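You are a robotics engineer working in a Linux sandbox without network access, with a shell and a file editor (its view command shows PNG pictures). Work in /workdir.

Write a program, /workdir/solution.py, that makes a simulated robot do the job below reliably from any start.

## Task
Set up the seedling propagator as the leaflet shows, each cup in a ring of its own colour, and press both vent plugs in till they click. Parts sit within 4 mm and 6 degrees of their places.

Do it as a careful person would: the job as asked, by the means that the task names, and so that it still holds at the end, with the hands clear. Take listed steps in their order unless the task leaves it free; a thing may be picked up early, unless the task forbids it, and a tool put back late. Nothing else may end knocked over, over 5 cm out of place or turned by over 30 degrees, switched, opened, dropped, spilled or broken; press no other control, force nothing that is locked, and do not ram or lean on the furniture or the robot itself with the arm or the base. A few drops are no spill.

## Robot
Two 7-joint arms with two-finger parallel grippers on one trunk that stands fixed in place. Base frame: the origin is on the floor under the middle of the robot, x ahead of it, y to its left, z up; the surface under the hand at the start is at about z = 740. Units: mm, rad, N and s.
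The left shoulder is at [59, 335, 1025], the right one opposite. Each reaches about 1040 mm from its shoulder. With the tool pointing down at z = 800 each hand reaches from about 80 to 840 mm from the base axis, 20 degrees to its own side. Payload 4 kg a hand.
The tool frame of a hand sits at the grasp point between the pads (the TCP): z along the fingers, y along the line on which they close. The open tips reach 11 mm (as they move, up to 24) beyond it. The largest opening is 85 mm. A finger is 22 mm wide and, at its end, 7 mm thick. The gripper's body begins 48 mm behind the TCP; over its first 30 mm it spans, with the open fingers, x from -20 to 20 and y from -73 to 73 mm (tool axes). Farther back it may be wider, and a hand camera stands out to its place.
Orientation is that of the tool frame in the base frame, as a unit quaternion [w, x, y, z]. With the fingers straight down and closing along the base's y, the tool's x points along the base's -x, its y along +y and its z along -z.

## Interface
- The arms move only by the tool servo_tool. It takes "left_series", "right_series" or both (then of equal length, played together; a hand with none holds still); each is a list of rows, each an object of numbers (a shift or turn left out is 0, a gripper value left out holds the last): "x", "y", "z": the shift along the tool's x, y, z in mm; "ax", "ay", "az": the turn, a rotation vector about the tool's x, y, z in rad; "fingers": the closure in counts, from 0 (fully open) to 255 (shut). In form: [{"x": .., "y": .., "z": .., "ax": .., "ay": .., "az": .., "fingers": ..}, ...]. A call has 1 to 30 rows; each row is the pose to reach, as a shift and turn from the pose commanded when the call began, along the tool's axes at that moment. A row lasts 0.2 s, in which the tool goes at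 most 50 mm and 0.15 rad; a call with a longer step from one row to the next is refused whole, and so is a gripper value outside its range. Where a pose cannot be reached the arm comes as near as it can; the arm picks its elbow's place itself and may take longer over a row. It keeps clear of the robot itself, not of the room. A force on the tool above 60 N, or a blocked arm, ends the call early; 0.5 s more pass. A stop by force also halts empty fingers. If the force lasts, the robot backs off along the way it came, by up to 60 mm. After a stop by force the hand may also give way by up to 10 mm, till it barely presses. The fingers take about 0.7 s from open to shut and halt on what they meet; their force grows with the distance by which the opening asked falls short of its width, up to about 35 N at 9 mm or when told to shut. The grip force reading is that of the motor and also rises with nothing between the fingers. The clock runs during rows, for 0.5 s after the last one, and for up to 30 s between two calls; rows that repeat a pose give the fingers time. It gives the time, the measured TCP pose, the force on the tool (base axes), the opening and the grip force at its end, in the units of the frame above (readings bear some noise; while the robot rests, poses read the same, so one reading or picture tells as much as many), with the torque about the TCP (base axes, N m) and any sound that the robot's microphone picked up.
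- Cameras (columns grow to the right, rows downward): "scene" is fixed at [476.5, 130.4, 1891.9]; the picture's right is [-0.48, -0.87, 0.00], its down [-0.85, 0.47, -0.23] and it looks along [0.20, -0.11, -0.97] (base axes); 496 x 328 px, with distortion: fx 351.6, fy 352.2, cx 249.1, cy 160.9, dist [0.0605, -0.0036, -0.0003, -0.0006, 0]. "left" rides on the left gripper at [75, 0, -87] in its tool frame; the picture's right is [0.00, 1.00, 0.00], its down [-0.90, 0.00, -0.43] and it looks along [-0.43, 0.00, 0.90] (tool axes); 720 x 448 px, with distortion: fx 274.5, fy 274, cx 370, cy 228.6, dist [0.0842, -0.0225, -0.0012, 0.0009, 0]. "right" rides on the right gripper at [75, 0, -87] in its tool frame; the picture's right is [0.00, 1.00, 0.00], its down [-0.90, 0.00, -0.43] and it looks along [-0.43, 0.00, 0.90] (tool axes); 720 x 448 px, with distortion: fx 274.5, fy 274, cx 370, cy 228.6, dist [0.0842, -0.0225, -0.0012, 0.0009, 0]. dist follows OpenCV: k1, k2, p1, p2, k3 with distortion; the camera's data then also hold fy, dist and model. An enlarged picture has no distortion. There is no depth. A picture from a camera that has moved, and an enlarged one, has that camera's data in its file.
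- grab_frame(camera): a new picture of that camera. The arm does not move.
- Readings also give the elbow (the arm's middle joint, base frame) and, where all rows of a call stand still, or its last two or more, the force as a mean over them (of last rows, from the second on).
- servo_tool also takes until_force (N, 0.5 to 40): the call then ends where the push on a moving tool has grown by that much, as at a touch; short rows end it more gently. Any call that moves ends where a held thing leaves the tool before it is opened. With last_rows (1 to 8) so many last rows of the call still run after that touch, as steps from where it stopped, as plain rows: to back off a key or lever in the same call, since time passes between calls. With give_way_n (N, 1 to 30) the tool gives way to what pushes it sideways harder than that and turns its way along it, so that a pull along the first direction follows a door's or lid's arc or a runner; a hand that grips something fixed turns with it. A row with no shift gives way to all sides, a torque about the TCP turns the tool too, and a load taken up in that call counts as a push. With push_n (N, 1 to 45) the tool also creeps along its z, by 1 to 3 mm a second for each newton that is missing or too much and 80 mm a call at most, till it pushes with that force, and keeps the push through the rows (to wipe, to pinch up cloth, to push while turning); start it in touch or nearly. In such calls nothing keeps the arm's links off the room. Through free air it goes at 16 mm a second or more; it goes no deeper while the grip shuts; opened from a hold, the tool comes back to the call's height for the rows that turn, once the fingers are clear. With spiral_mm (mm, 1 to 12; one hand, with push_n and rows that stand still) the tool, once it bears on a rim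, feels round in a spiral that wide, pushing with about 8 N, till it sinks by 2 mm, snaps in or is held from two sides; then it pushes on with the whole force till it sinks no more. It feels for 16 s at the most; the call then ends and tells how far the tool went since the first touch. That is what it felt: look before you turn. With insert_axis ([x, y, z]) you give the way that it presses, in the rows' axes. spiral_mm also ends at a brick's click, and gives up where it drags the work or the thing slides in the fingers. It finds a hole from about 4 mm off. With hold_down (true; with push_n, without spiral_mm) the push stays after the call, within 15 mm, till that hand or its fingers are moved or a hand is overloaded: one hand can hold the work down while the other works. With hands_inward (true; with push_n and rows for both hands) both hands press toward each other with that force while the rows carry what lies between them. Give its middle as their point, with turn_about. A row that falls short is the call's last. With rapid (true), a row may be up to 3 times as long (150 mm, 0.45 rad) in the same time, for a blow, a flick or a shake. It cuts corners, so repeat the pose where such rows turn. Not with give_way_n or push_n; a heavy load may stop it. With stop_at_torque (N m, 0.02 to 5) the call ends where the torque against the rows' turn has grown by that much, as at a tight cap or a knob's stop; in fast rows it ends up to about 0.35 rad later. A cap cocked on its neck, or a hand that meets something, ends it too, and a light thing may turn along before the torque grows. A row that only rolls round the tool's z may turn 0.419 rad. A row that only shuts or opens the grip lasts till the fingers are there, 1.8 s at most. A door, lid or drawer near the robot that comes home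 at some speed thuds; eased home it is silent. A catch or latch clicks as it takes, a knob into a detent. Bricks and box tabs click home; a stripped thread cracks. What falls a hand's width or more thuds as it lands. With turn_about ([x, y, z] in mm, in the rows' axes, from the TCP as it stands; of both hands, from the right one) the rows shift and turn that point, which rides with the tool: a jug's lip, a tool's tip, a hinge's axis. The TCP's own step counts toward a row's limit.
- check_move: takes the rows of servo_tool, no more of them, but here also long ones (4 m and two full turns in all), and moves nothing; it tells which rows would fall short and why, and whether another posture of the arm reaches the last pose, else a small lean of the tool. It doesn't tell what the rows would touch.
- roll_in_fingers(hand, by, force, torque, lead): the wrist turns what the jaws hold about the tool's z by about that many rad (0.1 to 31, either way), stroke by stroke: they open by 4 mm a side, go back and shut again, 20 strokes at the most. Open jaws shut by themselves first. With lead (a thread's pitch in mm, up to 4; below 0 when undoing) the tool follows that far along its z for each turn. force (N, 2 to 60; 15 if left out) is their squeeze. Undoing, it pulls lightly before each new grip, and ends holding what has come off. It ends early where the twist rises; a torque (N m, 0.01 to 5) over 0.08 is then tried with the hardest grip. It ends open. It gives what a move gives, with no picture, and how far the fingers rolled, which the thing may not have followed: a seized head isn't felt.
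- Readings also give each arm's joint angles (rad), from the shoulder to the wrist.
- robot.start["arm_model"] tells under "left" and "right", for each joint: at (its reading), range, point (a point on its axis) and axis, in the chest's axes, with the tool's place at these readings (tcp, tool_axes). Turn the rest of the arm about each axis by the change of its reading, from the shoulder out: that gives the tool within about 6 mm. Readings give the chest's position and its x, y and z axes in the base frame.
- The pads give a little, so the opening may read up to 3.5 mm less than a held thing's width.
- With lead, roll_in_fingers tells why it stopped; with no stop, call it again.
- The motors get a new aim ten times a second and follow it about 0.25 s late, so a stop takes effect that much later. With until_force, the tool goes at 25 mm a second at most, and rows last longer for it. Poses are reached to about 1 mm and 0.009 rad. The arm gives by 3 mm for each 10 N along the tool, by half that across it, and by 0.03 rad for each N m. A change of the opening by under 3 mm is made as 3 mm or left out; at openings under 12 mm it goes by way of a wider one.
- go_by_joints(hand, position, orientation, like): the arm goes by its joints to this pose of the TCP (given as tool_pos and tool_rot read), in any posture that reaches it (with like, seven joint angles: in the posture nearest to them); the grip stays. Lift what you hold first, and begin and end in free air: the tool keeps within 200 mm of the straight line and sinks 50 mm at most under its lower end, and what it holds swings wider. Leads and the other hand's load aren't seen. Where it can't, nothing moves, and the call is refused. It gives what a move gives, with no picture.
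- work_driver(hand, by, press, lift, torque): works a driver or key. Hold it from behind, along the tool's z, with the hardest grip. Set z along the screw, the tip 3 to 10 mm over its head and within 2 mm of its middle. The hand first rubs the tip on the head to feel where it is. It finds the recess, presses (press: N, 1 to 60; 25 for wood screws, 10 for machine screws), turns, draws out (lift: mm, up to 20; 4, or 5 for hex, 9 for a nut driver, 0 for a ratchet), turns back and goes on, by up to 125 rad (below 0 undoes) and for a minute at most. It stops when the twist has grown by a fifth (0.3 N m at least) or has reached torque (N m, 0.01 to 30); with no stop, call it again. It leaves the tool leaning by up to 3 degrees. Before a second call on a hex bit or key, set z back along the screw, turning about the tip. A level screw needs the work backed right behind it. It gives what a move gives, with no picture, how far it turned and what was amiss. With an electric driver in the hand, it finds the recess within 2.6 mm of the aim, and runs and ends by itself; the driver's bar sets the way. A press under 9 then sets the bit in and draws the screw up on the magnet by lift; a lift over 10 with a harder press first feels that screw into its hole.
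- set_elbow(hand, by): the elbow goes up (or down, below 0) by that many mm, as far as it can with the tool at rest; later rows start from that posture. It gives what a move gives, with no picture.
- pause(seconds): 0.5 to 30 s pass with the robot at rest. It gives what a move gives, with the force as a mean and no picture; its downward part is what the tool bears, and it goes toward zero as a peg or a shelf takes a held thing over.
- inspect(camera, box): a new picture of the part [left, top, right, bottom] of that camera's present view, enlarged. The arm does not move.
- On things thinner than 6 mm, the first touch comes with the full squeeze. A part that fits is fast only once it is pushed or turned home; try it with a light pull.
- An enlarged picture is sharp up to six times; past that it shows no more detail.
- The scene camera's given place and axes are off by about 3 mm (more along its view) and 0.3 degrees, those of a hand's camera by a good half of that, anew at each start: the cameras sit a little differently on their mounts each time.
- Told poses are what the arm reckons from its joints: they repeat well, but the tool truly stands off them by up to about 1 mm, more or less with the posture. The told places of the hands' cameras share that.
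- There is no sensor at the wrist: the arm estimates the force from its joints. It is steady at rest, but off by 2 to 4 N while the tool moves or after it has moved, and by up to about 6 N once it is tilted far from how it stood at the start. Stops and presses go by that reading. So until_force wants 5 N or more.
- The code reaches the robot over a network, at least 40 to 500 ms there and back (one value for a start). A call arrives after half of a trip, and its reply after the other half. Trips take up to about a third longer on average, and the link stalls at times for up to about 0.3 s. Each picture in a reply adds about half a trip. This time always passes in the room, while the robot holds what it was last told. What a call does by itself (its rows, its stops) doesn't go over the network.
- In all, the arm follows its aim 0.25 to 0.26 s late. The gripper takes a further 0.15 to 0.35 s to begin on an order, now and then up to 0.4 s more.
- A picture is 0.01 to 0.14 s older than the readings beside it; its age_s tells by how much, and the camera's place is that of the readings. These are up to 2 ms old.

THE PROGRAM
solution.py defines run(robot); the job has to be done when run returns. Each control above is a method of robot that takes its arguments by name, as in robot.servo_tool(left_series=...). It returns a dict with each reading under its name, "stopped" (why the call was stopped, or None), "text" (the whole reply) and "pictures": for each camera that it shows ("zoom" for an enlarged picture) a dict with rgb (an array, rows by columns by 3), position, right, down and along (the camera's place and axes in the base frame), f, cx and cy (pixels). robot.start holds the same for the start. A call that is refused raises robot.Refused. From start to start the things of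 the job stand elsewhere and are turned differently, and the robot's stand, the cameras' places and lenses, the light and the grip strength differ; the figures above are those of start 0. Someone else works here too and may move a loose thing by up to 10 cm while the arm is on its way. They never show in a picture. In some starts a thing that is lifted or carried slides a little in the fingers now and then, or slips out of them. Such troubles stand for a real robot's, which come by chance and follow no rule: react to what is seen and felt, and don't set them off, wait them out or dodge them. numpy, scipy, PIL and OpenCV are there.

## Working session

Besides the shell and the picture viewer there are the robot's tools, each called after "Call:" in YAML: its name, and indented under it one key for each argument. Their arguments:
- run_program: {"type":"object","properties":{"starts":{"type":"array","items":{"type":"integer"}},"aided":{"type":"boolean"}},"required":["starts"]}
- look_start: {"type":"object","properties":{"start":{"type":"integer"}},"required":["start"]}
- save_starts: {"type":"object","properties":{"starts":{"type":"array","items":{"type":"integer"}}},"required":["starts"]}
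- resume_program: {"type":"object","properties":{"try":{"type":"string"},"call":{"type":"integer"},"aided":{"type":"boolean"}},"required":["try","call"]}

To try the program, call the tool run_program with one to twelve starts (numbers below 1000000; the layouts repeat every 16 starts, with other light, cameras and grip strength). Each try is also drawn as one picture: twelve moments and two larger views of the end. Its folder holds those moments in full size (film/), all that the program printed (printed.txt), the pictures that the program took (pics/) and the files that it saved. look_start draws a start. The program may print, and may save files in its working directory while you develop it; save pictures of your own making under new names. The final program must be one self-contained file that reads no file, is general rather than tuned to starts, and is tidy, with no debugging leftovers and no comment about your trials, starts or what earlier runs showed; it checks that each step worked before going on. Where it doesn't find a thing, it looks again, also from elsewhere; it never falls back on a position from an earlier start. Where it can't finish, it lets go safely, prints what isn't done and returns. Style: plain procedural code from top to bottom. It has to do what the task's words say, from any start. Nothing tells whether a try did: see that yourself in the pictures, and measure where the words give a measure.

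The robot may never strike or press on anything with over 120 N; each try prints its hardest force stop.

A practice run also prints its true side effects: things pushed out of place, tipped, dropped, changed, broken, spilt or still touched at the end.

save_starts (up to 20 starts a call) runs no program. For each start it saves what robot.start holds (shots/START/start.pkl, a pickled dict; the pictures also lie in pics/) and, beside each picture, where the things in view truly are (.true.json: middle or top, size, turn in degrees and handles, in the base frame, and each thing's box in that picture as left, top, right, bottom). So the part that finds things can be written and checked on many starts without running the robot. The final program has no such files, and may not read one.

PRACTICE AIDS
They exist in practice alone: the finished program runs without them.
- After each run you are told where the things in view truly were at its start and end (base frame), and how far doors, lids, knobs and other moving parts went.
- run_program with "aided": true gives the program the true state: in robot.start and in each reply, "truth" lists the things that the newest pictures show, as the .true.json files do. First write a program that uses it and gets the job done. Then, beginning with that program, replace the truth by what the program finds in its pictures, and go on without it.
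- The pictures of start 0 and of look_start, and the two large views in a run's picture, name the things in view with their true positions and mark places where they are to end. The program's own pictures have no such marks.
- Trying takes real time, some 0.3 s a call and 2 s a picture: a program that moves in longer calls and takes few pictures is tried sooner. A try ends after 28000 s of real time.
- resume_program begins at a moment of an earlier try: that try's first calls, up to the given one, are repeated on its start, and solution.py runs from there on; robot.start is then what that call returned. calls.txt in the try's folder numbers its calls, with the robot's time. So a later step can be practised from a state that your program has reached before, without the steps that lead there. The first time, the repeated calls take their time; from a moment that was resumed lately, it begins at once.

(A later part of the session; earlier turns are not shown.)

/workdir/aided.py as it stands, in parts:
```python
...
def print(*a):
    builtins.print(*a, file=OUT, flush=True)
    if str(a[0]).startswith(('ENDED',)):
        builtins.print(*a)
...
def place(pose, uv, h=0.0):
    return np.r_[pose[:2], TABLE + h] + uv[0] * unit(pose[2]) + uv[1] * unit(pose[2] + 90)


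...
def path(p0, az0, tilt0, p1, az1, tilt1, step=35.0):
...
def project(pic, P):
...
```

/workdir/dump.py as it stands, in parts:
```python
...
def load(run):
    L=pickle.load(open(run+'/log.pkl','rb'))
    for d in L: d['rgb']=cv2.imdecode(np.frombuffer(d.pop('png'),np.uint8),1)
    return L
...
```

View /workdir/pics/m0.png

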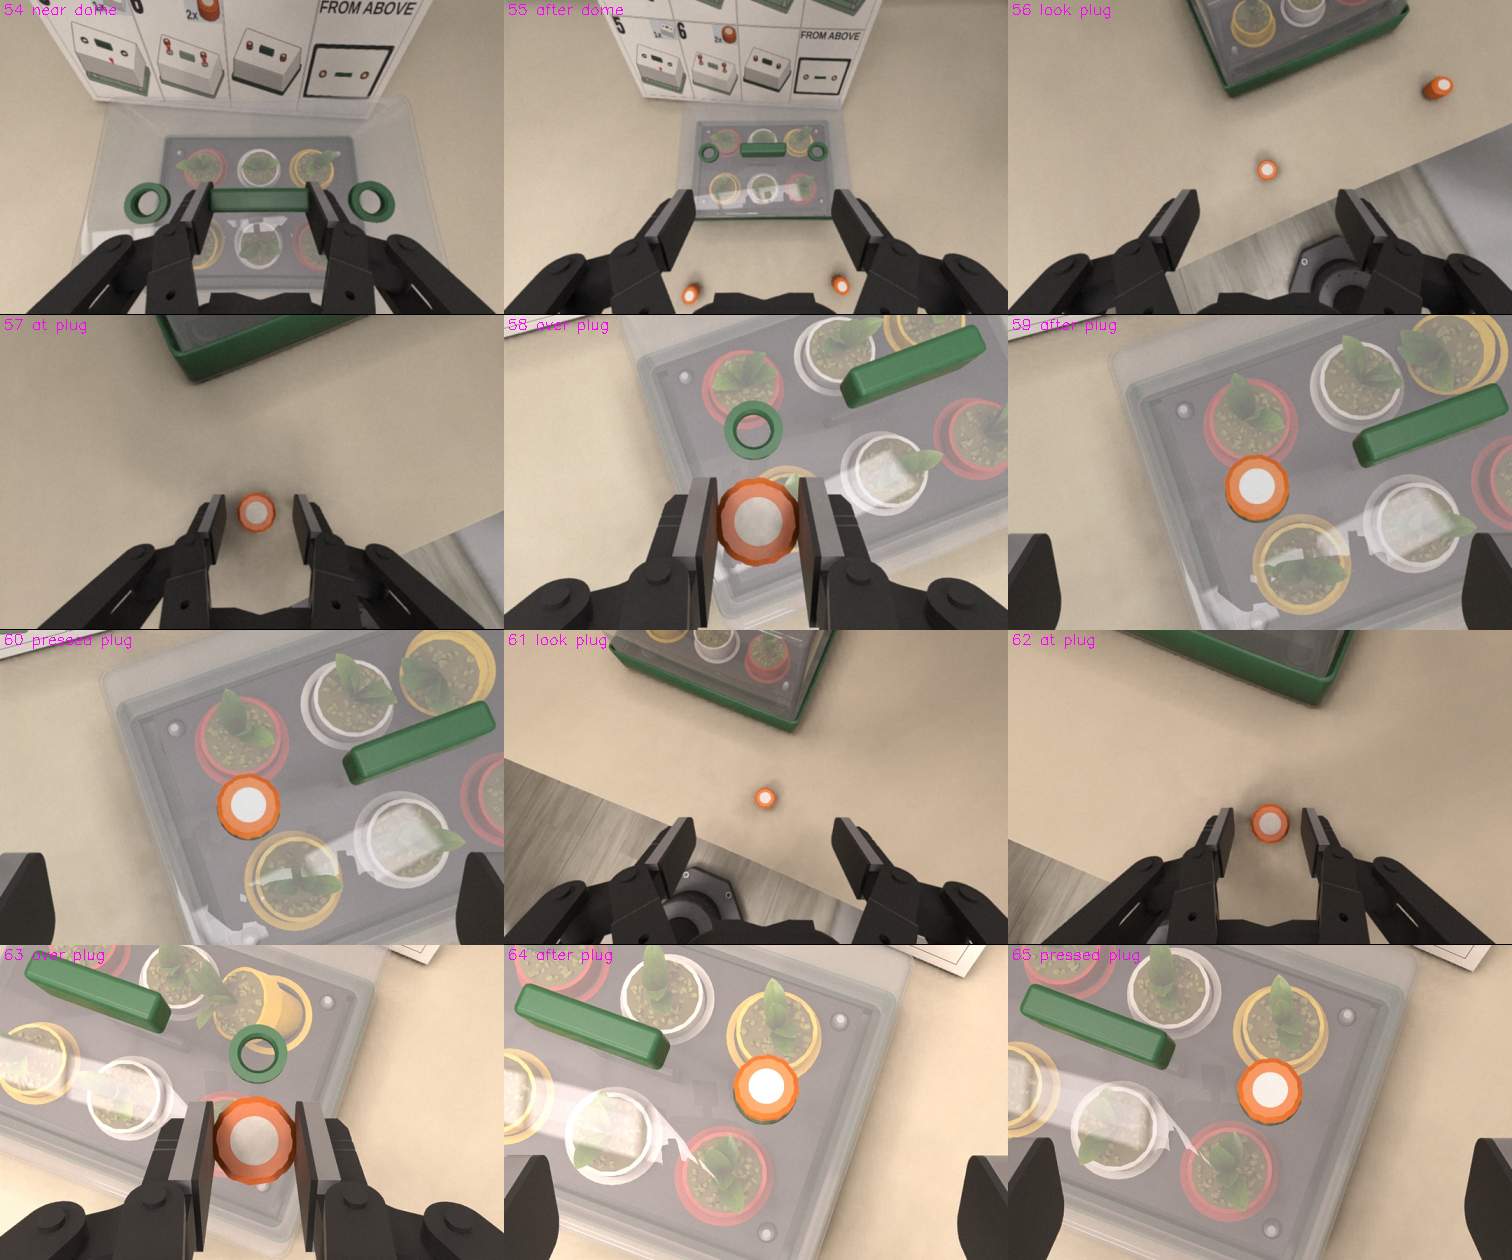

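```bash
cd /workdir; python3 - <<'E'
from dump import *
for run in ['008_start0','010_start2','010_start13']:
  L=load('runs/'+run); print(run)
  for i,d in enumerate(L):
    if i>=len(L)-13:
        print(i,d['tag'],[(t['name'].split()[0][:3]+t['name'].split()[-1][:3],[int(v) for v in t['centre']],t['yaw'],t['tilt']) for t in d['truth'] if t['name'].split()[-1] in('dome','base') or t['tilt']>2 or (t['name'].endswith('plug') and t['centre'][2]>800)])
E
for r in 010_start2 010_start13; do grep -n -E "MOVED|SLID|RESULT plug|RESULT dome|LOST|OFF|press|touch at|set . err" runs/$r/log.txt | cut -c1-100 | tail -30; done
```

```text
008_start0
103 gripped plug [('whicup', [824, -30, 805], -24.0, 78), ('cledom', [773, -46, 823], -90.0, 0), ('probas', [772, -45, 755], -90.0, 0)]
104 carry plug [('whicup', [824, -30, 805], -24.0, 78), ('cledom', [773, -46, 823], -90.0, 0), ('venplu', [737, 44, 924], 35.0, 0), ('probas', [772, -45, 755], -90.0, 0)]
105 over plug [('whicup', [824, -30, 805], -24.0, 78), ('cledom', [773, -46, 823], -90.0, 0), ('venplu', [737, 44, 924], 35.0, 0), ('probas', [772, -45, 755], -90.0, 0)]
106 after plug [('whicup', [825, -33, 805], -23.0, 78), ('cledom', [774, -49, 823], -91.0, 0), ('venplu', [776, 26, 875], 35.0, 0), ('probas', [774, -47, 755], -91.0, 0)]
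107 afterzoom plug [('whicup', [825, -33, 805], -23.0, 78), ('cledom', [774, -49, 823], -91.0, 0), ('venplu', [776, 26, 875], 35.0, 0), ('probas', [774, -47, 755], -91.0, 0)]
108 look plug [('whicup', [825, -33, 805], -23.0, 78), ('cledom', [774, -49, 823], -91.0, 0), ('venplu', [776, 26, 875], 35.0, 0), ('probas', [774, -47, 755], -91.0, 0)]
109 lookzoom plug [('whicup', [825, -33, 805], -23.0, 78), ('cledom', [774, -49, 823], -91.0, 0), ('venplu', [776, 26, 875], 35.0, 0), ('probas', [774, -47, 755], -91.0, 0)]
110 at plug [('whicup', [825, -33, 805], -23.0, 78), ('cledom', [774, -49, 823], -91.0, 0), ('venplu', [776, 26, 875], 35.0, 0), ('probas', [774, -47, 755], -91.0, 0)]
111 gripped plug [('whicup', [825, -33, 805], -23.0, 78), ('cledom', [774, -49, 823], -91.0, 0), ('venplu', [776, 26, 875], 35.0, 0), ('probas', [774, -47, 755], -91.0, 0)]
112 carry plug [('whicup', [825, -33, 805], -23.0, 78), ('cledom', [774, -49, 823], -91.0, 0), ('venplu', [776, 26, 875], 35.0, 0), ('venplu', [734, -135, 924], 72.0, 1), ('probas', [774, -47, 755], -91.0, 0)]
113 over plug [('whicup', [825, -33, 805], -23.0, 78), ('cledom', [774, -49, 823], -91.0, 0), ('venplu', [776, 26, 875], 35.0, 0), ('venplu', [734, -135, 923], 72.0, 1), ('probas', [774, -47, 755], -91.0, 0)]
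114 after plug [('whicup', [826, -35, 805], -23.0, 78), ('cledom', [776, -52, 823], -91.0, 0), ('venplu', [778, 23, 875], 34.0, 0), ('venplu', [774, -127, 875], 73.0, 0), ('probas', [774, -50, 755], -91.0, 0)]
115 afterzoom plug [('whicup', [826, -35, 805], -23.0, 78), ('cledom', [776, -52, 823], -91.0, 0), ('venplu', [778, 23, 875], 34.0, 0), ('venplu', [774, -127, 875], 73.0, 0), ('probas', [774, -50, 755], -91.0, 0)]
010_start2
53 over dome [('cledom', [774, 1, 913], -90.0, 0), ('probas', [773, 2, 755], -90.0, 0)]
54 near dome [('cledom', [774, 2, 843], -90.0, 0), ('probas', [773, 2, 755], -90.0, 0)]
55 after dome [('cledom', [773, 1, 823], -90.0, 0), ('probas', [773, 2, 755], -90.0, 0)]
56 look plug [('cledom', [773, 1, 823], -90.0, 0), ('probas', [773, 2, 755], -90.0, 0)]
57 at plug [('cledom', [773, 1, 823], -90.0, 0), ('probas', [773, 2, 755], -90.0, 0)]
58 over plug [('cledom', [773, 1, 823], -90.0, 0), ('venplu', [736, 90, 924], 72.0, 0), ('probas', [773, 2, 755], -90.0, 0)]
59 after plug [('cledom', [774, 0, 823], -90.0, 0), ('venplu', [774, 75, 875], 79.0, 0), ('probas', [774, 1, 755], -90.0, 0)]
60 pressed plug [('cledom', [774, 0, 823], -90.0, 0), ('venplu', [774, 75, 875], 79.0, 0), ('probas', [774, 1, 755], -90.0, 0)]
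61 look plug [('cledom', [774, 0, 823], -90.0, 0), ('venplu', [774, 75, 875], 79.0, 0), ('probas', [774, 1, 755], -90.0, 0)]
62 at plug [('cledom', [774, 0, 823], -90.0, 0), ('venplu', [774, 75, 875], 79.0, 0), ('probas', [774, 1, 755], -90.0, 0)]
63 over plug [('cledom', [774, 0, 823], -90.0, 0), ('venplu', [774, 75, 875], 79.0, 0), ('venplu', [736, -88, 925], 5.0, 0), ('probas', [774, 1, 755], -90.0, 0)]
64 after plug [('cledom', [774, 1, 823], -90.0, 0), ('venplu', [774, 76, 875], 79.0, 0), ('venplu', [774, -75, 875], 5.0, 0), ('probas', [774, 1, 755], -90.0, 0)]
65 pressed plug [('cledom', [773, 0, 823], -90.0, 0), ('venplu', [773, 75, 875], 79.0, 0), ('venplu', [773, -75, 874], 5.0, 0), ('probas', [774, 1, 755], -90.0, 0)]
010_start13
58 over dome [('cledom', [826, 53, 913], -90.0, 0), ('probas', [825, 54, 755], -90.0, 0)]
59 near dome [('cledom', [827, 54, 842], -90.0, 0), ('probas', [825, 54, 755], -90.0, 0)]
60 after dome [('cledom', [827, 54, 830], -90.0, 4), ('probas', [825, 54, 755], -90.0, 0)]
61 look plug [('cledom', [827, 54, 830], -90.0, 4), ('probas', [825, 54, 755], -90.0, 0)]
62 at plug [('cledom', [827, 54, 830], -90.0, 4), ('probas', [825, 54, 755], -90.0, 0)]
63 over plug [('cledom', [827, 54, 830], -90.0, 4), ('venplu', [790, 139, 925], 158.0, 1), ('probas', [825, 54, 755], -90.0, 0)]
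64 after plug [('cledom', [827, 54, 830], -90.0, 4), ('venplu', [823, 129, 881], 153.0, 4), ('probas', [825, 54, 755], -90.0, 0)]
65 pressed plug [('cledom', [825, 55, 829], -90.0, 4), ('venplu', [821, 130, 879], 154.0, 4), ('probas', [824, 54, 755], -90.0, 0)]
66 look plug [('cledom', [825, 55, 829], -90.0, 4), ('venplu', [821, 130, 879], 154.0, 4), ('probas', [824, 54, 755], -90.0, 0)]
67 at plug [('cledom', [825, 55, 829], -90.0, 4), ('venplu', [821, 130, 879], 154.0, 4), ('probas', [824, 54, 755], -90.0, 0)]
68 over plug [('cledom', [825, 55, 829], -90.0, 4), ('venplu', [821, 130, 879], 154.0, 4), ('venplu', [788, -35, 925], 12.0, 0), ('probas', [824, 54, 755], -90.0, 0)]
69 after plug [('cledom', [827, 55, 830], -89.0, 4), ('venplu', [822, 130, 879], 155.0, 4), ('venplu', [825, -20, 881], 10.0, 4), ('probas', [825, 55, 755], -90.0, 0)]
70 pressed plug [('cledom', [827, 55, 830], -89.0, 4), ('venplu', [822, 130, 879], 154.0, 4), ('venplu', [824, -20, 881], 10.0, 4), ('probas', [825, 55, 755], -90.0, 0)]
124:  219 set r err[-0.6, 0.8, 6.4] F[0.1, -0.8, 1.7] w44.8 g27 q6 0.44 stopped in row 12 (right han
143:  248 set r err[-0.2, 0.5, 7.4] F[0.6, 0.3, 2.4] w44.8 g34 q6 0.37 stopped in row 12 (right hand
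161:  282 set l err[0.7, -0.0, 6.4] F[-1.0, 1.6, 2.6] w44.1 g27 q6 0.13 stopped in row 12 (left hand
181:  313 set r err[0.5, 0.1, 5.5] F[0.1, -1.0, 1.5] w44.1 g27 q6 0.23 stopped in row 12 (right hand
198:  339 set r err[-0.4, 0.8, 6.3] F[1.4, -1.2, 1.4] w44.5 g31 q6 0.15 stopped in row 12 (right han
214:  365 set l err[0.6, -0.4, 5.1] F[-1.4, 0.2, 2.0] w60.0 g70 q6 0.47 stopped in row 9 (left hand)
219:  RESULT dome [ 0. -1.  0.  0.] 0
232:  391 set l err[0.0, 0.4, 5.7] F[-0.9, 0.1, 1.4] w25.5 g71 q6 0.42 stopped in row 5 (left hand):
239:  touch at [ 0.58703579 -0.56392475  1.45343374]
240:  press [-0.2 -0.2  1.1] [ 2.  -0.4  3.3] None None
241:  press [-0.4 -0.2  0.9] [ 1.6 -0.5  7.1] None None
242:  press [-0.5 -0.2  0.8] [ 1.1  0.1 10.8] None None
243:  press [-0.6 -0.2  0.7] [ 0.9 -0.3 14.8] None None
244:  press [-0.5 -0.1  0.7] [ 0.5 -0.1 18.1] None None
245:  press [-0.5  0.   0.6] [ 0.8 -0.8 21.4] None None
246:  press [-0.5  0.1  0.5] [ 0.3 -0.4 24.4] None None
247:  press [-0.6  0.2  0.4] [ 0.6 -0.5 27.5] None None
248:  press [-0.5  0.3  1. ] [0.  0.2 1.8] None stopped in row 2 (left hand): the arm was blocked; t
252:  RESULT plug [ 1.  -1.  -0.5] 0
264:  435 set r err[-0.1, 0.1, 5.6] F[1.8, -0.3, 0.9] w25.5 g70 q6 0.42 stopped in row 5 (right hand
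271:  touch at [-0.31709341  0.07526417 -0.24656626]
272:  press [-0.6  0.1 -0.3] [-0.2 -0.3  5.7] None None
273:  press [-0.7 -0.  -0.5] [0.5 0.2 9.3] None None
274:  press [-0.8 -0.2 -0.6] [ 1.   0.1 11.7] None None
275:  press [-0.9 -0.  -0.9] [ 1.1  0.4 15.4] None None
276:  press [-1.1 -0.  -1. ] [ 2.6  0.5 18.8] None None
277:  press [-1.1 -0.  -1.1] [ 1.3  1.6 21.7] None None
278:  press [-1.   0.2 -1.2] [-0.2  0.2 25.6] None None
279:  press [-1.7  0.2 -2. ] [-0.1 -1.1 28.3] snap None
282:  RESULT plug [-1.   0.  -1.5] 0
164:  361 set l err[0.3, -0.7, 5.8] F[-2.7, -2.4, 3.9] w44.8 g22 q6 0.24 stopped in row 12 (left han
181:  396 set r err[0.5, 0.3, 5.7] F[0.7, -1.1, -0.2] w44.5 g21 q6 0.43 stopped in row 12 (right han
203:  437 set r err[-0.5, 0.3, 6.1] F[-0.3, -0.2, 0.9] w44.2 g21 q6 0.34 stopped in row 12 (right ha
220:  482 set l err[-0.2, 0.7, 4.7] F[-0.3, 1.1, 9.4] w14.1 g56 q6 1.06  
227:  RESULT dome [  -1.    1. -360.    0.] 0
237:  516 set l err[1.5, -0.1, 15.6] F[-1.2, -1.2, 5.2] w60.2 g55 q6 0.21 stopped in row 7 (left han
242:  RESULT dome [2. 0. 0. 0.] 4
254:  550 set l err[1.4, -0.1, 16.4] F[-2.6, -1.1, 4.7] w25.6 g56 q6 0.62 stopped in row 4 (left han
261:  touch at [-0.18709273 -0.46413919 -0.44656626]
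262:  press [-1.1  0.  -0.6] [ 0.8 -0.8  5.5] None None
263:  press [-1.2  0.  -0.8] [-0.6 -0.9  8.7] None None
264:  press [-1.4  0.1 -0.9] [ 0.1 -0.6 11.7] None None
265:  press [-1.8 -0.1 -1.2] [ 0.6  0.2 15.4] None None
266:  press [-2.  -0.1 -1.4] [-0.5  0.  19.3] None None
267:  press [-2.6  0.2 -1.8] [ 1.  -0.2 21.9] None None
268:  press [-2.6  0.1 -2.4] [ 2.  -0.2 24.7] snap None
272:  RESULT plug [-6.   1.   3.5] 4
277:MOVED plug [827.  129.  865.5] [821. 130. 869.] 4 587.6
285:  605 set r err[-0.1, -0.1, 14.3] F[-1.9, -1.4, -1.5] w25.6 g56 q6 0.61 stopped in row 4 (right 
292:  touch at [-0.18341686  0.14662384 -1.14656626]
293:  press [-0.4 -0.2 -1.3] [-0.5  0.   3.4] None None
294:  press [-0.6 -0.4 -1.4] [-0.2  0.9  5.8] None None
295:  press [-0.9 -0.4 -1.8] [1.1 0.5 8.8] None None
296:  press [-1.2 -0.5 -1.9] [ 1.7  0.7 11.6] None None
297:  press [-1.2 -0.4 -2. ] [-0.5  0.  15.2] None None
298:  press [-1.7 -0.6 -1.9] [ 1.7  1.6 17.7] None None
299:  press [-1.8 -0.6 -2. ] [ 0.1  0.3 21.1] None None
300:  press [-2.  -0.6 -2.1] [ 0.5  0.2 22.8] None None
301:  press [-1.7 -0.5 -1.5] [ 0.6 -0.2  1.1] None stopped in row 2 (right hand): the arm was blocke
305:  RESULT plug [-1.   0.   4.5] 4
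```

```bash
cd /workdir; awk '$0 ~ /t *=? *4[6-9][0-9]/ || NR<3' runs/010_start3/calls.txt | cut -c1-200 | head -30; echo; tail -75 runs/010_start3/calls.txt | cut -c1-160 | head -36; echo; tail -70 runs/010_start2/calls.txt | cut -c1-120 | head -32; ls src
```

```text
1 6.7 s servo_tool
2 8.0 s servo_tool

214 426.8 s servo_tool
215 427.1 s grab_frame
216 429.2 s servo_tool
217 431.5 s servo_tool
218 431.9 s grab_frame
219 434.3 s servo_tool
220 435.7 s pause
221 437.2 s servo_tool
222 441.2 s servo_tool
223 441.6 s grab_frame
224 444.2 s servo_tool
225 444.6 s grab_frame
226 448.0 s servo_tool
227 449.5 s servo_tool
228 451.1 s servo_tool
229 453.3 s servo_tool
230 453.6 s grab_frame
231 459.0 s servo_tool
232 460.4 s pause
233 460.8 s grab_frame
234 462.8 s servo_tool
235 464.6 s servo_tool
236 464.9 s grab_frame
237 467.3 s servo_tool
238 469.0 s servo_tool
239 472.3 s servo_tool
240 472.7 s inspect
241 474.8 s servo_tool
242 476.2 s pause
243 478.0 s servo_tool
244 479.5 s servo_tool
245 481.4 s servo_tool
246 483.3 s servo_tool
247 483.7 s inspect
248 486.2 s servo_tool
249 488.1 s servo_tool

222 365.3 s servo_tool
223 366.5 s servo_tool
224 367.9 s servo_tool
225 369.6 s servo_tool
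226 369.7 s grab_frame
227 374.8 s servo_tool
228 375.9 s pause
229 376.0 s grab_frame
230 377.4 s servo_tool
231 378.9 s servo_tool
232 379.0 s grab_frame
233 380.4 s servo_tool
234 381.8 s servo_tool
235 385.2 s servo_tool
236 386.3 s pause
237 386.4 s inspect
238 388.3 s servo_tool
239 389.4 s pause
240 391.2 s servo_tool
241 392.4 s servo_tool
242 394.0 s servo_tool
243 395.6 s servo_tool
244 395.7 s inspect
245 397.7 s servo_tool
246 399.2 s servo_tool
247 400.2 s servo_tool
248 401.2 s servo_tool
249 402.2 s servo_tool
250 403.2 s servo_tool
251 404.2 s servo_tool
252 405.2 s servo_tool
253 406.2 s servo_tool
```

```bash
cd /workdir; cat > src/exp_common.py <<'E'
import numpy as np
from scipy.spatial.transform import Rotation
G={}
def pose(r,h):
    w,x,y,z=r[h+'_tool_rot']; return np.array(r[h+'_tool_pos']),Rotation.from_quat([x,y,z,w]).as_matrix()
def show(tag,r,h):
    G['r']=r
    tr=[(t['name'].split()[-1][:3],[int(v) for v in t['centre']],t['tilt']) for t in r.get('truth',[]) if t['name'].split()[-1] in('dome','base') or t['tilt']>2 or (t['name'].endswith('plug') and t['centre'][2]>800)]
    print(tag,r['t'],r[h+'_tool_pos'],r[h+'_ft_force'],r[h+'_gripper_width'],r.get('heard'),(r['stopped'] or '')[:60],tr)
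def mv(robot,h,ds,tag,fingers=None,**kw):
    p,R=pose(G['r'],h)
    rows=[dict(zip('xyz',map(float,R.T@np.array(d,float)))) for d in ds]
    if fingers is not None:
        for r in rows: r['fingers']=fingers
    r=robot.servo_tool(**{h+'_series':rows},**kw); show(tag,r,h); return r
E
cat src/exp_common.py > solution.py; cat >> solution.py <<'E'
def run(robot):
    h='left'; show('start',robot.start,h)
    mv(robot,h,[(0,0,-4*k) for k in range(1,6)],'set',until_force=5)
    mv(robot,h,[(0,0,0)],'open',fingers=155)
    mv(robot,h,[(0,0,17.5*k) for k in (1,2,3,4,4)],'up')
    p,R=pose(G['r'],h)
    mv(robot,h,[(0,0,0)],'shut',fingers=255)
    r=robot.grab_frame(camera=h); show('look',r,h)
    t=[t for t in r['truth'] if t['name'].endswith('plug') and t['centre'][2]>800][0]
    top=np.array([t['centre'][0],t['centre'][1],t['foot_top_z'][1]])
    q=top-R@[-11,0,24.2]
    d=q+[0,0,5]-pose(G['r'],h)[0]
    mv(robot,h,[d*[1,1,0.3],d*[1,1,0.6],d,d],'over')
    mv(robot,h,[(0,0,-3*k) for k in range(1,5)],'touch',until_force=5)
    p,R=pose(G['r'],h)
    for n in (15,30,45):
        try:
            r=mv(robot,h,[(0,0,0)]*10,'push%d'%n,push_n=n,insert_axis=[float(v) for v in R.T@[0,0,-1]])
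            print(r['text'][:600])
        except robot.Refused as e:
            print('refused',e); break
    mv(robot,h,[(0,0,10*k) for k in (1,2,3,4,4)],'up')
E
```

```text
(no output)
```

Call:
resume_program:
  try: "010_start3"
  call: 242
  aided: true

```text
start 3: the program crashed; ended at 484 s after 5 calls; force stops 0; side effects: none; picture: runs/011_start3/film.png
truly, at the start (base frame, mm): deck leg middle [634.0, 153.0, 762.0], turned -123.0 degrees; deck leg middle [602.0, 363.0, 762.0], turned 19.0 degrees; deck leg middle [647.0, 340.0, 762.0], turned 30.0 degrees; deck leg middle [503.0, 172.0, 762.0], turned -98.0 degrees; cup deck middle [871.0, -390.0, 756.0], turned 46.0 degrees; red seedling cup middle [572.0, -3.0, 782.0], turned -105.0 degrees; white seedling cup middle [563.0, -257.0, 782.0], turned 75.0 degrees; yellow seedling cup middle [619.0, -374.0, 782.0], turned -63.0 degrees; yellow seedling cup middle [736.0, -201.0, 782.0], turned 159.0 degrees; white seedling cup middle [633.0, -82.0, 782.0], turned 90.0 degrees; red seedling cup middle [652.0, -193.0, 782.0], turned -27.0 degrees; clear dome middle [790.0, 328.0, 805.0], turned -87.0 degrees; vent plug middle [565.0, 122.0, 749.0], turned -17.0 degrees; vent plug middle [576.0, -125.0, 749.0], turned -119.0 degrees
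truly, at the end (base frame, mm): deck leg middle [833.0, 100.0, 766.0], turned -11.0 degrees; deck leg middle [707.0, 100.0, 766.0], turned -12.0 degrees; deck leg middle [709.0, -99.0, 766.0], turned -100.0 degrees; cup deck middle [771.0, 1.0, 794.0], turned 91.0 degrees; red seedling cup middle [811.0, 68.0, 791.0], turned 79.0 degrees; white seedling cup middle [813.0, 3.0, 791.0], turned -139.0 degrees; yellow seedling cup middle [814.0, -64.0, 791.0], turned -30.0 degrees; yellow seedling cup middle [729.0, 67.0, 791.0], turned 44.0 degrees; white seedling cup middle [730.0, 1.0, 791.0], turned 57.0 degrees; red seedling cup middle [729.0, -65.0, 791.0], turned 15.0 degrees; clear dome middle [769.0, 2.0, 823.0], turned -89.0 degrees; vent plug middle [768.0, 77.0, 875.0], turned -12.0 degrees; vent plug middle [576.0, -125.0, 749.0], turned -119.0 degrees; propagator base middle [771.0, 1.0, 755.0], turned -89.0 degrees; leaflet middle [1013.0, 39.0, 873.0], turned -94.0 degrees
start 476.2 [765.8, 79.2, 911.0] [-0.6, -0.7, 3.0] 25.7 None  [('dom', [773, 2, 823], 0), ('plu', [772, 75, 888], 1), ('bas', [772, 3, 755], 0)]
set 478.0 [765.8, 79.6, 899.4] [1.9, -0.2, 0.3] 25.7 None stopped in row 5 (left hand): the force on the tool changed  [('cup', [812, -65, 796], 6), ('cup', [728, 68, 795], 9), ('dom', [773, 0, 823], 0), ('plu', [772, 75, 876], 1), ('bas', [772, 1, 755], 0)]
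open 479.5 [765.9, 79.7, 899.6] [1.0, -0.1, 0.1] 33.5 None  [('leg', [835, -97, 767], 3), ('cup', [814, 65, 801], 10), ('cup', [813, 2, 801], 6), ('cup', [813, -63, 794], 4), ('cup', [731, 3, 793], 3), ('cup', [732, -63, 793], 4), ('dom', [769, 0, 823], 0), ('plu', [769, 75, 875], 0), ('bas', [771, 1, 755], 0)]
up 481.4 [766.3, 79.5, 969.7] [-1.5, -0.3, -0.2] 33.5 None  [('dom', [769, 2, 823], 0), ('plu', [768, 77, 875], 0), ('bas', [771, 1, 755], 0)]
shut 483.1 [766.2, 79.5, 969.6] [-1.5, -0.3, -0.2] 0.0 None  [('dom', [769, 2, 823], 0), ('plu', [768, 77, 875], 0), ('bas', [771, 1, 755], 0)]
Traceback (most recent call last):
  File "solution.py", line 23, in run
    r=robot.grab_frame(camera=h); show('look',r,h)
                                  ~~~~^^^^^^^^^^^^
  File "solution.py", line 9, in show
    print(tag,r['t'],r[h+'_tool_pos'],r[h+'_ft_force'],r[h+'_gripper_width'],r.get('heard'),(r['stopped'] or '')[:60],tr)
              ~^^^^^
KeyError: 't'
```

```bash
cd /workdir; cat src/exp_common.py > solution.py; cat >> solution.py <<'E'
def run(robot):
    h='left'; show('start',robot.start,h)
    mv(robot,h,[(0,0,-2.5*k) for k in (1,2,3,4,4,4)],'set')
    mv(robot,h,[(0,0,0)],'open',fingers=155)
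    mv(robot,h,[(0,0,17.5*k) for k in (1,2,3,4,4)],'up')
    p,R=pose(G['r'],h)
    r=mv(robot,h,[(0,0,0)],'shut',fingers=255)
    t=[t for t in r['truth'] if t['name'].endswith('plug') and t['centre'][2]>800][0]
    top=np.array([t['centre'][0],t['centre'][1],t['foot_top_z'][1]])
    q=top-R@[-11,0,24.2]
    d=q+[0,0,5]-pose(G['r'],h)[0]
    mv(robot,h,[d*[1,1,0.3],d*[1,1,0.6],d,d],'over')
    mv(robot,h,[(0,0,-3*k) for k in range(1,5)],'touch',until_force=5)
    p,R=pose(G['r'],h)
    for n in (15,30,45):
        try:
            r=mv(robot,h,[(0,0,0)]*10,'push%d'%n,push_n=n,insert_axis=[float(v) for v in R.T@[0,0,-1]])
            print(r['text'][:900])
        except robot.Refused as e:
            print('refused',e); break
    mv(robot,h,[(0,0,10*k) for k in (1,2,3,4,4)],'up')
E
```

```text
(no output)
```

Call:
resume_program:
  try: "010_start3"
  call: 242
  aided: true

```text
start 3: the program ran to its end; ended at 498 s after 10 calls; force stops 0; side effects: none; picture: runs/012_start3/film.png
truly, at the start (base frame, mm): deck leg middle [634.0, 153.0, 762.0], turned -123.0 degrees; deck leg middle [602.0, 363.0, 762.0], turned 19.0 degrees; deck leg middle [647.0, 340.0, 762.0], turned 30.0 degrees; deck leg middle [503.0, 172.0, 762.0], turned -98.0 degrees; cup deck middle [871.0, -390.0, 756.0], turned 46.0 degrees; red seedling cup middle [572.0, -3.0, 782.0], turned -105.0 degrees; white seedling cup middle [563.0, -257.0, 782.0], turned 75.0 degrees; yellow seedling cup middle [619.0, -374.0, 782.0], turned -63.0 degrees; yellow seedling cup middle [736.0, -201.0, 782.0], turned 159.0 degrees; white seedling cup middle [633.0, -82.0, 782.0], turned 90.0 degrees; red seedling cup middle [652.0, -193.0, 782.0], turned -27.0 degrees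; clear dome middle [790.0, 328.0, 805.0], turned -87.0 degrees; vent plug middle [565.0, 122.0, 749.0], turned -17.0 degrees; vent plug middle [576.0, -125.0, 749.0], turned -119.0 degrees
truly, at the end (base frame, mm): deck leg middle [839.0, -98.0, 766.0], turned -145.0 degrees; deck leg middle [840.0, 100.0, 766.0], turned -12.0 degrees; deck leg middle [714.0, 101.0, 766.0], turned 11.0 degrees; deck leg middle [713.0, -97.0, 766.0], turned -103.0 degrees; cup deck middle [777.0, 1.0, 794.0], turned 90.0 degrees; red seedling cup middle [819.0, 66.0, 791.0], turned -92.0 degrees; white seedling cup middle [819.0, -1.0, 791.0], turned 100.0 degrees; yellow seedling cup middle [818.0, -64.0, 791.0], turned -38.0 degrees; yellow seedling cup middle [735.0, 68.0, 791.0], turned 174.0 degrees; white seedling cup middle [735.0, 0.0, 791.0], turned 99.0 degrees; red seedling cup middle [734.0, -64.0, 791.0], turned -17.0 degrees; clear dome middle [778.0, 0.0, 823.0], turned -90.0 degrees; vent plug middle [779.0, 75.0, 874.0], turned -16.0 degrees; vent plug middle [576.0, -125.0, 749.0], turned -119.0 degrees; propagator base middle [776.0, 1.0, 755.0], turned -90.0 degrees; leaflet middle [1013.0, 39.0, 873.0], turned -94.0 degrees
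84, 0.592, 0.197]
right_elbow: [82.9, -341.8, 1445.0]
left joints allow a turn about the tool's z of: [3.84, -3.84]
chest position: [-0.4, -0.0, 1024.8]
chest axes: [[1.0, 0.0, 0.0005], [0.0, 1.0, 0.0], [-0.0005, 0.0, 1.0]]
push30 492.6 [770.9, 78.0, 908.7] [-9.7, 4.6, 29.9] 0.0 snap  [('dom', [775, 1, 823], 0), ('plu', [775, 76, 873], 1), ('bas', [773, 2, 755], 0)]
t: 492.6
left_tool_pos: [770.9, 78.0, 908.7]
left_tool_rot: [0.056, 0.935, -0.165, 0.308]
left_ft_force: [-9.7, 4.6, 29.9]
left_mean force: [-9.32, 4.32, 27.47]
left_wrist_torque: [0.01, 0.27, -0.06]
left_gripper_width: 0.0
left_grip_force: 24.1
left_joint angles: [0.326, 0.799, -0.01, 1.312, -0.021, 0.394, 0.035]
left_elbow: [347.0, 238.1, 1317.9]
right_tool_pos: [479.0, -369.6, 1000.5]
right_tool_rot: [0.0, 0.976, 0.002, 0.217]
right_ft_force: [-0.6, 2.1, -1.7]
right_mean force: [-0.65, 2.1, -1.68]
right_wrist_torque: [-0.26, -0.09, -0.1]
right_gripper_width: 85.0
right_grip_force: 0.0
right_joint angles: [-0.288, 0.063, -0.157, 2.059, -0.084, 0.592, 0.197]
right_elbow: [82.9, -341.8, 1445.0]
left joints allow a turn about the tool's z of: [3.84, -3.84]
chest position: [-0.9, -0.1, 1024.6]
chest axes: [[1.0, 0.0, 0.0009], [0.0, 1.0, 0.0], [-0.0009, 0.0, 1.0]]
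heard: snap
push45 496.0 [774.2, 76.7, 909.0] [-2.4, 2.7, 2.8] 0.0 None stopped in row 10 (left hand): the arm was blocked; the comm [('dom', [778, 0, 823], 0), ('plu', [779, 75, 874], 0), ('bas', [776, 1, 755], 0)]
t: 496.0
left_tool_pos: [774.2, 76.7, 909.0]
left_tool_rot: [0.058, 0.932, -0.165, 0.318]
left_ft_force: [-2.4, 2.7, 2.8]
left_mean force: [-13.47, 6.74, 42.12]
left_wrist_torque: [-0.17, 0.08, -0.15]
left_gripper_width: 0.0
left_grip_force: 27.7
left_joint angles: [0.328, 0.798, -0.01, 1.326, -0.019, 0.361, 0.033]
left_elbow: [347.0, 238.0, 1318.9]
right_tool_pos: [480.1, -369.7, 1000.0]
right_tool_rot: [0.0, 0.976, 0.002, 0.217]
right_ft_force: [-0.2, 1.5, -1.7]
right_mean force: [-0.64, 2.1, -1.68]
right_wrist_torque: [-0.1, -0.15, -0.07]
right_gripper_width: 85.0
right_grip_force: 0.0
right_joint angles: [-0.288, 0.063, -0.157, 2.058, -0.084, 0.592, 0.197]
right_elbow: [82.9, -341.8, 1445.0]
left joints allow a turn about the tool's z of: [3.84, -3.84]
chest position: [-0.2, -0.0, 1024.8]
chest axes: [[1.0, 0.0, 0.0], [0.0, 1.0, 0.0], [0.0, 0.0, 1.0]]
stops so far: 1
stopped in row 1
up 498.0 [774.8, 77.0, 947.2] [0.0, 0.5, -1.4] 0.0 None  [('dom', [778, 0, 823], 0), ('plu', [779, 75, 874], 0), ('bas', [776, 1, 755], 0)]
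```

```bash
cd /workdir; grep -E "^(start|set|open|up|shut|over|touch|push)" runs/012_start3/printed.txt | cut -c1-250
```

```text
start 476.2 [765.8, 79.2, 911.0] [-0.6, -0.7, 3.0] 25.7 None  [('dom', [773, 2, 823], 0), ('plu', [772, 75, 888], 1), ('bas', [772, 3, 755], 0)]
set 478.2 [765.8, 79.4, 901.3] [0.5, 1.3, 0.5] 25.7 None  [('dom', [773, 2, 823], 0), ('plu', [773, 75, 878], 1), ('bas', [772, 3, 755], 0)]
open 479.8 [765.9, 79.4, 901.5] [0.6, 1.3, 0.5] 33.5 None  [('dom', [773, 2, 823], 0), ('plu', [773, 77, 875], 0), ('bas', [772, 3, 755], 0)]
up 481.6 [765.6, 79.5, 971.4] [-1.4, 0.4, -0.6] 33.5 None  [('dom', [773, 2, 823], 0), ('plu', [773, 77, 875], 0), ('bas', [772, 3, 755], 0)]
shut 483.3 [765.5, 79.5, 971.0] [-1.3, 0.4, -0.5] 0.0 None  [('dom', [773, 2, 823], 0), ('plu', [773, 77, 875], 0), ('bas', [772, 3, 755], 0)]
over 485.0 [768.7, 78.7, 915.1] [-0.3, 0.6, 0.7] 0.0 None  [('dom', [773, 2, 823], 0), ('plu', [773, 77, 875], 0), ('bas', [772, 3, 755], 0)]
touch 486.9 [769.7, 78.3, 910.2] [-0.1, 0.2, 0.6] 0.0 None stopped in row 4 (left hand): the force on the tool changed  [('dom', [774, 1, 823], 0), ('plu', [774, 76, 875], 0), ('bas', [772, 3, 755], 0)]
push15 489.8 [770.2, 78.2, 909.8] [-4.5, 2.7, 15.2] 0.0 None  [('dom', [774, 1, 823], 0), ('plu', [774, 76, 875], 1), ('bas', [773, 3, 755], 0)]
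push30 492.6 [770.9, 78.0, 908.7] [-9.7, 4.6, 29.9] 0.0 snap  [('dom', [775, 1, 823], 0), ('plu', [775, 76, 873], 1), ('bas', [773, 2, 755], 0)]
push45 496.0 [774.2, 76.7, 909.0] [-2.4, 2.7, 2.8] 0.0 None stopped in row 10 (left hand): the arm was blocked; the comm [('dom', [778, 0, 823], 0), ('plu', [779, 75, 874], 0), ('bas', [776, 1, 755], 0)]
up 498.0 [774.8, 77.0, 947.2] [0.0, 0.5, -1.4] 0.0 None  [('dom', [778, 0, 823], 0), ('plu', [779, 75, 874], 0), ('bas', [776, 1, 755], 0)]
```

```bash
cd /workdir; cp aided.py solution.py; cat > src/stats.py <<'E'
import sys; sys.path.insert(0,'.')
from dump import *
import aided as A, collections
np.set_printoptions(precision=2,suppress=True,linewidth=200)
def samp(d,P):
    uv=A.project(d,np.array(P,float)); z=(np.array(P)-d['position'])@d['along']
    ok=(uv[:,0]>1)&(uv[:,0]<718)&(uv[:,1]>1)&(uv[:,1]<255)&(z>20)
    return d['rgb'][uv[ok,1].round().astype(int),uv[ok,0].round().astype(int)].astype(float)
def f(c): 
    c=np.log(c+6); return np.c_[c[:,0]-c[:,1],c[:,2]-c[:,1],c[:,1]]
def ring(c,r,z,n=24): return [(c[0]+r*np.cos(a),c[1]+r*np.sin(a),z) for a in np.linspace(0,6.283,n,endpoint=False)]
for run in ['008_start0','010_start2','010_start3','010_start6','010_start13']:
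  L=load('runs/'+run)
  for hand in('left','right'):
    acc=collections.defaultdict(list); tabs=[]
    for d in L:
        if d['hand']!=hand or 'dist' not in d or not d['tag'].startswith(('survey','look')): continue
        P=[(x,y,740) for x in range(560,940,15) for y in range(-500,450,15)]
        c=samp(d,P)
        if len(c)<50: continue
        F=f(c); F=F[(F[:,0]>0)&(F[:,0]<0.25)&(F[:,1]<-0.05)&(F[:,1]>-0.4)&(F[:,2]>4.3)]
        t=np.median(F,0); tabs.append(t); acc['table'].append(F-t)
        for th in d['truth']:
            c=th['centre']; z=th['foot_top_z'][0]; n=th['name']; e=np.array(d['position'][:2])-c[:2]; e/=np.linalg.norm(e)
            pose=np.array([c[0],c[1],th['yaw']])
            if z>741: continue
            def add(k,P): acc[k].append(f(samp(d,P))-t)
            if n.endswith('leg'): add('leg',ring(c,3,z+10)+ring(c,3,z+25))
            if n.endswith('plug'): add('orange',ring(c,10,z+18)); add('dot',ring(c,3,z+19))
            if n.endswith('cup'):
                add('soil/leaf',ring(c,13,z+44)); add('rim '+n.split()[0],ring(c,21.5,z+47.5))
                if np.linalg.norm(np.array(d['position'][:2])-c[:2])>150: add('wall '+n.split()[0],[(c[0]+e[0]*18,c[1]+e[1]*18,z+h) for h in range(10,36,2)])
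            if n.endswith('base'): add('base rim',[A.place(pose,(u,v),29) for u in range(-120,120,10) for v in(-93.5,93.5)])
            if n.endswith('deck'):
                add('deck',[A.place(pose,(u,v),4) for u in range(-90,90,10) for v in(-72,72)]+[A.place(pose,(u,0),4) for u in (-100,-90,-80,80,90,100)])
                for uv,col in zip(A.RINGS,A.RING_COL): add('ring '+col,ring(A.place(pose,uv),25.3,745))
            if n.endswith('dome'):
                add('dome',[A.place(pose,(u,v),105) for u in range(-100,100,10) for v in(-50,50)]); add('handle',[A.place(pose,(u,0),131) for u in range(-24,24,4)]); add('vent',ring(A.place(pose,(75,0)),11.3,851)+ring(A.place(pose,(-75,0)),11.3,851))
    print(run,hand,'table',np.mean(tabs,0),np.std(tabs,0))
    if len(sys.argv)>1 and sys.argv[1] in run:
      for k in sorted(acc):
        a=np.vstack(acc[k])
        if len(a): print('   %-12s'%k,len(a),*[np.percentile(a[:,i],[10,50,90]) for i in range(3)])
E
python3 src/stats.py start6; python3 src/stats.py start13 | tail -38
```

```text
008_start0 left table [ 0.02 -0.14  5.3 ] [0.   0.   0.04]
008_start0 right table [ 0.06 -0.16  5.2 ] [0.   0.   0.06]
010_start2 left table [ 0.06 -0.12  5.18] [0.   0.01 0.03]
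010_start2 right table [ 0.02 -0.13  5.15] [0.   0.   0.08]
010_start3 left table [ 0.08 -0.11  5.11] [0.01 0.01 0.03]
010_start3 right table [ 0.11 -0.15  5.16] [0.   0.   0.06]
010_start6 left table [ 0.07 -0.14  5.25] [0.   0.   0.09]
   base rim     122 [-0.63 -0.44 -0.05] [-0.28 -0.22  0.08] [-0.99 -0.88 -0.2 ]
   deck         19 [-0.45 -0.01  0.04] [-0.19 -0.04  0.13] [-1.53 -0.94  0.01]
   dome         82 [-0.03 -0.02 -0.01] [0.04 0.05 0.08] [-0.11 -0.04  0.02]
   dot          96 [-0.06 -0.04  0.01] [0.02 0.07 0.1 ] [0.17 0.22 0.28]
   handle       24 [-0.52 -0.47 -0.41] [-0.22 -0.19 -0.15] [-0.5  -0.47 -0.41]
   leg          533 [-0.06 -0.05 -0.03] [0.06 0.08 0.12] [-0.61 -0.47 -0.1 ]
   orange       96 [0.06 0.5  0.58] [-0.62 -0.43 -0.04] [-0.56 -0.45  0.1 ]
   rim red      48 [-0.    0.01  0.87] [-0.34 -0.01  0.01] [-1.26 -0.06  0.09]
   rim white    70 [-0.27 -0.01  0.01] [-0.74  0.    0.05] [-0.66 -0.14  0.11]
   rim yellow   39 [-0.01 -0.    0.01] [-0.02 -0.    0.01] [-0.65 -0.17  0.06]
   ring red     29 [-0.43 -0.    0.14] [-0.2  -0.02  0.08] [-1.4  -0.5   0.05]
   ring yellow  35 [-0.43  0.06  0.14] [-0.94 -0.26 -0.16] [-1.46 -0.85 -0.02]
   soil/leaf    165 [-0.03  0.    0.02] [-0.42 -0.02  0.01] [-0.82 -0.42  0.07]
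   table        3938 [-0.02  0.    0.01] [-0.01  0.    0.05] [-0.15  0.    0.09]
   vent         112 [-0.5  -0.43 -0.23] [-0.25 -0.19 -0.13] [-0.85 -0.57 -0.44]
   wall red     26 [-0.21  0.73  0.85] [-0.16 -0.08 -0.06] [-1.55 -1.42 -1.08]
   wall white   39 [-0.01  0.01  0.02] [-0.02  0.    0.03] [-0.76 -0.52 -0.27]
   wall yellow  35 [-0.    0.    0.18] [-0.97 -0.    0.  ] [-0.6  -0.04  0.06]
010_start6 right table [ 0.11 -0.17  5.2 ] [0.   0.01 0.09]
   base rim     303 [-0.44 -0.37 -0.06] [-0.22 -0.14  0.01] [-1.07 -0.6  -0.35]
   deck         117 [-0.05 -0.01  0.11] [-0.    0.08  0.13] [-1.35 -1.14 -0.22]
   dome         113 [-0.26 -0.01  0.  ] [-0.3   0.    0.06] [-0.53 -0.03  0.08]
   dot          264 [-0.1  -0.04 -0.01] [0.04 0.08 0.08] [0.19 0.27 0.3 ]
   handle       12 [-0.63 -0.4  -0.01] [-0.32 -0.14 -0.01] [-1.34 -0.66  0.05]
   leg          309 [-0.06 -0.04 -0.02] [0.05 0.07 0.12] [-0.62 -0.4  -0.11]
   orange       262 [0.18 0.45 0.57] [-0.61 -0.34 -0.13] [-0.62 -0.41 -0.1 ]
   rim red      228 [-0.11  0.37  0.83] [-0.67 -0.1  -0.  ] [-1.06 -0.67 -0.33]
   rim white    155 [-0.18 -0.03 -0.01] [-0.4   0.04  0.07] [-0.55  0.01  0.14]
   rim yellow   147 [-0.11  0.09  0.16] [-1.29 -0.55 -0.37] [-0.48 -0.15  0.03]
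   ring red     128 [0.   0.71 0.79] [0.01 0.06 0.07] [-1.1  -0.91 -0.02]
   ring white   117 [-0.04 -0.04 -0.03] [0.08 0.09 0.1 ] [-0.14  0.02  0.12]
   ring yellow  143 [0.   0.11 0.13] [-0.83 -0.69  0.  ] [-0.24 -0.05  0.03]
   soil/leaf    562 [-0.38 -0.01  0.03] [-1.14 -0.37 -0.26] [-0.92 -0.56 -0.35]
   table        6550 [-0.02  0.    0.01] [-0.01  0.    0.04] [-0.22  0.    0.09]
   vent         150 [-0.51 -0.2   0.01] [-0.25 -0.14  0.09] [-1.29 -0.58 -0.04]
   wall red     78 [0.05 0.54 0.81] [-0.1  -0.05 -0.02] [-1.38 -1.12 -0.74]
   wall white   39 [-0.01  0.    0.01] [-0.03 -0.01  0.01] [-0.79 -0.5  -0.24]
   wall yellow  53 [-0.43  0.17  0.19] [-1.12 -0.82 -0.16] [-0.71 -0.49 -0.25]
010_start13 left table [ 0.08 -0.16  5.1 ] [0.01 0.03 0.07]
010_start13 right table [ 0.07 -0.18  5.01] [0.   0.01 0.08]
   base rim     158 [-0.45 -0.35 -0.13] [-0.21 -0.16 -0.06] [-0.74 -0.59 -0.34]
   deck         62 [-0.06 -0.01  0.02] [-0.    0.07  0.12] [-1.28 -1.21  0.05]
   dome         75 [-0.03 -0.02  0.01] [-0.04  0.06  0.08] [-0.09 -0.04  0.01]
   dot          120 [-0.03 -0.02  0.01] [0.06 0.08 0.09] [0.21 0.23 0.3 ]
   handle       27 [-0.54 -0.45 -0.42] [-0.27 -0.21 -0.15] [-0.53 -0.5  -0.43]
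   leg          576 [-0.06 -0.05 -0.03] [0.06 0.1  0.12] [-0.55 -0.31 -0.13]
   orange       120 [0.35 0.44 0.56] [-0.44 -0.27 -0.17] [-0.47 -0.33 -0.19]
   rim red      145 [-0.41  0.24  0.72] [-0.47 -0.13  0.01] [-0.92 -0.62 -0.13]
   rim white    169 [-0.18 -0.02  0.  ] [-0.38  0.    0.05] [-0.57 -0.06  0.07]
   rim yellow   97 [-0.05  0.07  0.12] [-0.84 -0.5   0.01] [-0.34 -0.08  0.08]
   ring red     91 [-0.01  0.67  0.79] [-0.01  0.03  0.08] [-1.17 -0.96  0.06]
   ring white   86 [-0.05 -0.03  0.01] [-0.02  0.07  0.1 ] [-0.71 -0.05  0.06]
   ring yellow  83 [-0.    0.11  0.13] [-0.78 -0.69  0.01] [-0.58 -0.14  0.05]
   soil/leaf    410 [-0.39 -0.01  0.01] [-1.1  -0.35  0.01] [-0.87 -0.53  0.03]
   table        5044 [-0.01  0.    0.01] [-0.02  0.    0.01] [-0.16  0.    0.08]
   vent         108 [-0.42 -0.34 -0.24] [-0.29 -0.15 -0.09] [-0.63 -0.54 -0.41]
   wall red     52 [0.49 0.75 0.93] [-0.08 -0.06 -0.02] [-1.4  -1.21 -0.93]
   wall white   39 [-0.02  0.    0.01] [-0.01  0.03  0.05] [-0.56 -0.35 -0.11]
   wall yellow  67 [-0.38  0.15  0.19] [-1.16 -0.55  0.01] [-0.72 -0.42  0.03]
010_start13 right table [ 0.07 -0.18  5.01] [0.   0.01 0.08]
   base rim     163 [-0.46 -0.34 -0.04] [-0.21 -0.1  -0.  ] [-0.75 -0.53 -0.09]
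   deck         112 [-0.07 -0.02  0.05] [-0.    0.1   0.16] [-1.3  -1.12 -0.94]
   dome         42 [-0.16 -0.    0.05] [-0.38  0.01  0.11] [-0.84 -0.25  0.11]
   dot          147 [-0.04 -0.03 -0.02] [0.06 0.07 0.08] [0.23 0.27 0.34]
   leg          278 [-0.07 -0.04 -0.02] [0.04 0.07 0.12] [-0.66 -0.57 -0.22]
   orange       157 [0.38 0.46 0.56] [-0.49 -0.31 -0.19] [-0.51 -0.31 -0.19]
   rim red      155 [-0.15  0.36  0.64] [-0.77 -0.1  -0.  ] [-0.9  -0.6  -0.24]
   rim white    123 [-0.24 -0.03 -0.02] [-0.6   0.05  0.08] [-0.44  0.12  0.24]
   rim yellow   122 [-0.07  0.07  0.11] [-0.84 -0.49 -0.01] [-0.34 -0.1   0.01]
   ring red     171 [0.58 0.72 0.82] [0.01 0.06 0.1 ] [-1.02 -0.85 -0.64]
   ring white   166 [-0.05 -0.04 -0.03] [0.09 0.1  0.12] [-0.21  0.14  0.26]
   ring yellow  160 [0.1  0.11 0.13] [-0.88 -0.7  -0.54] [-0.12  0.04  0.15]
   soil/leaf    419 [-0.39 -0.02  0.01] [-1.31 -0.38 -0.3 ] [-0.95 -0.6  -0.35]
   table        5155 [-0.01  0.    0.01] [-0.02  0.    0.02] [-0.15  0.    0.07]
   vent         37 [-0.04 -0.    0.01] [-0.02  0.01  0.13] [-0.91  0.01  0.08]
   wall red     52 [0.41 0.66 0.87] [-0.11 -0.05 -0.01] [-1.41 -1.11 -0.93]
   wall white   29 [-0.01 -0.    0.01] [-0.01  0.01  0.05] [-0.59 -0.33 -0.07]
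   wall yellow  39 [0.15 0.17 0.2 ] [-1.22 -0.92 -0.47] [-0.76 -0.42 -0.2 ]
```

```bash
cd /workdir; python3 dump.py 010_start6 6:10 22:27 31:35 47 49 50; cp pics/m0.png pics/m1.png; python3 dump.py 010_start13 53:64 | head -3
```

```text
(no output)
```

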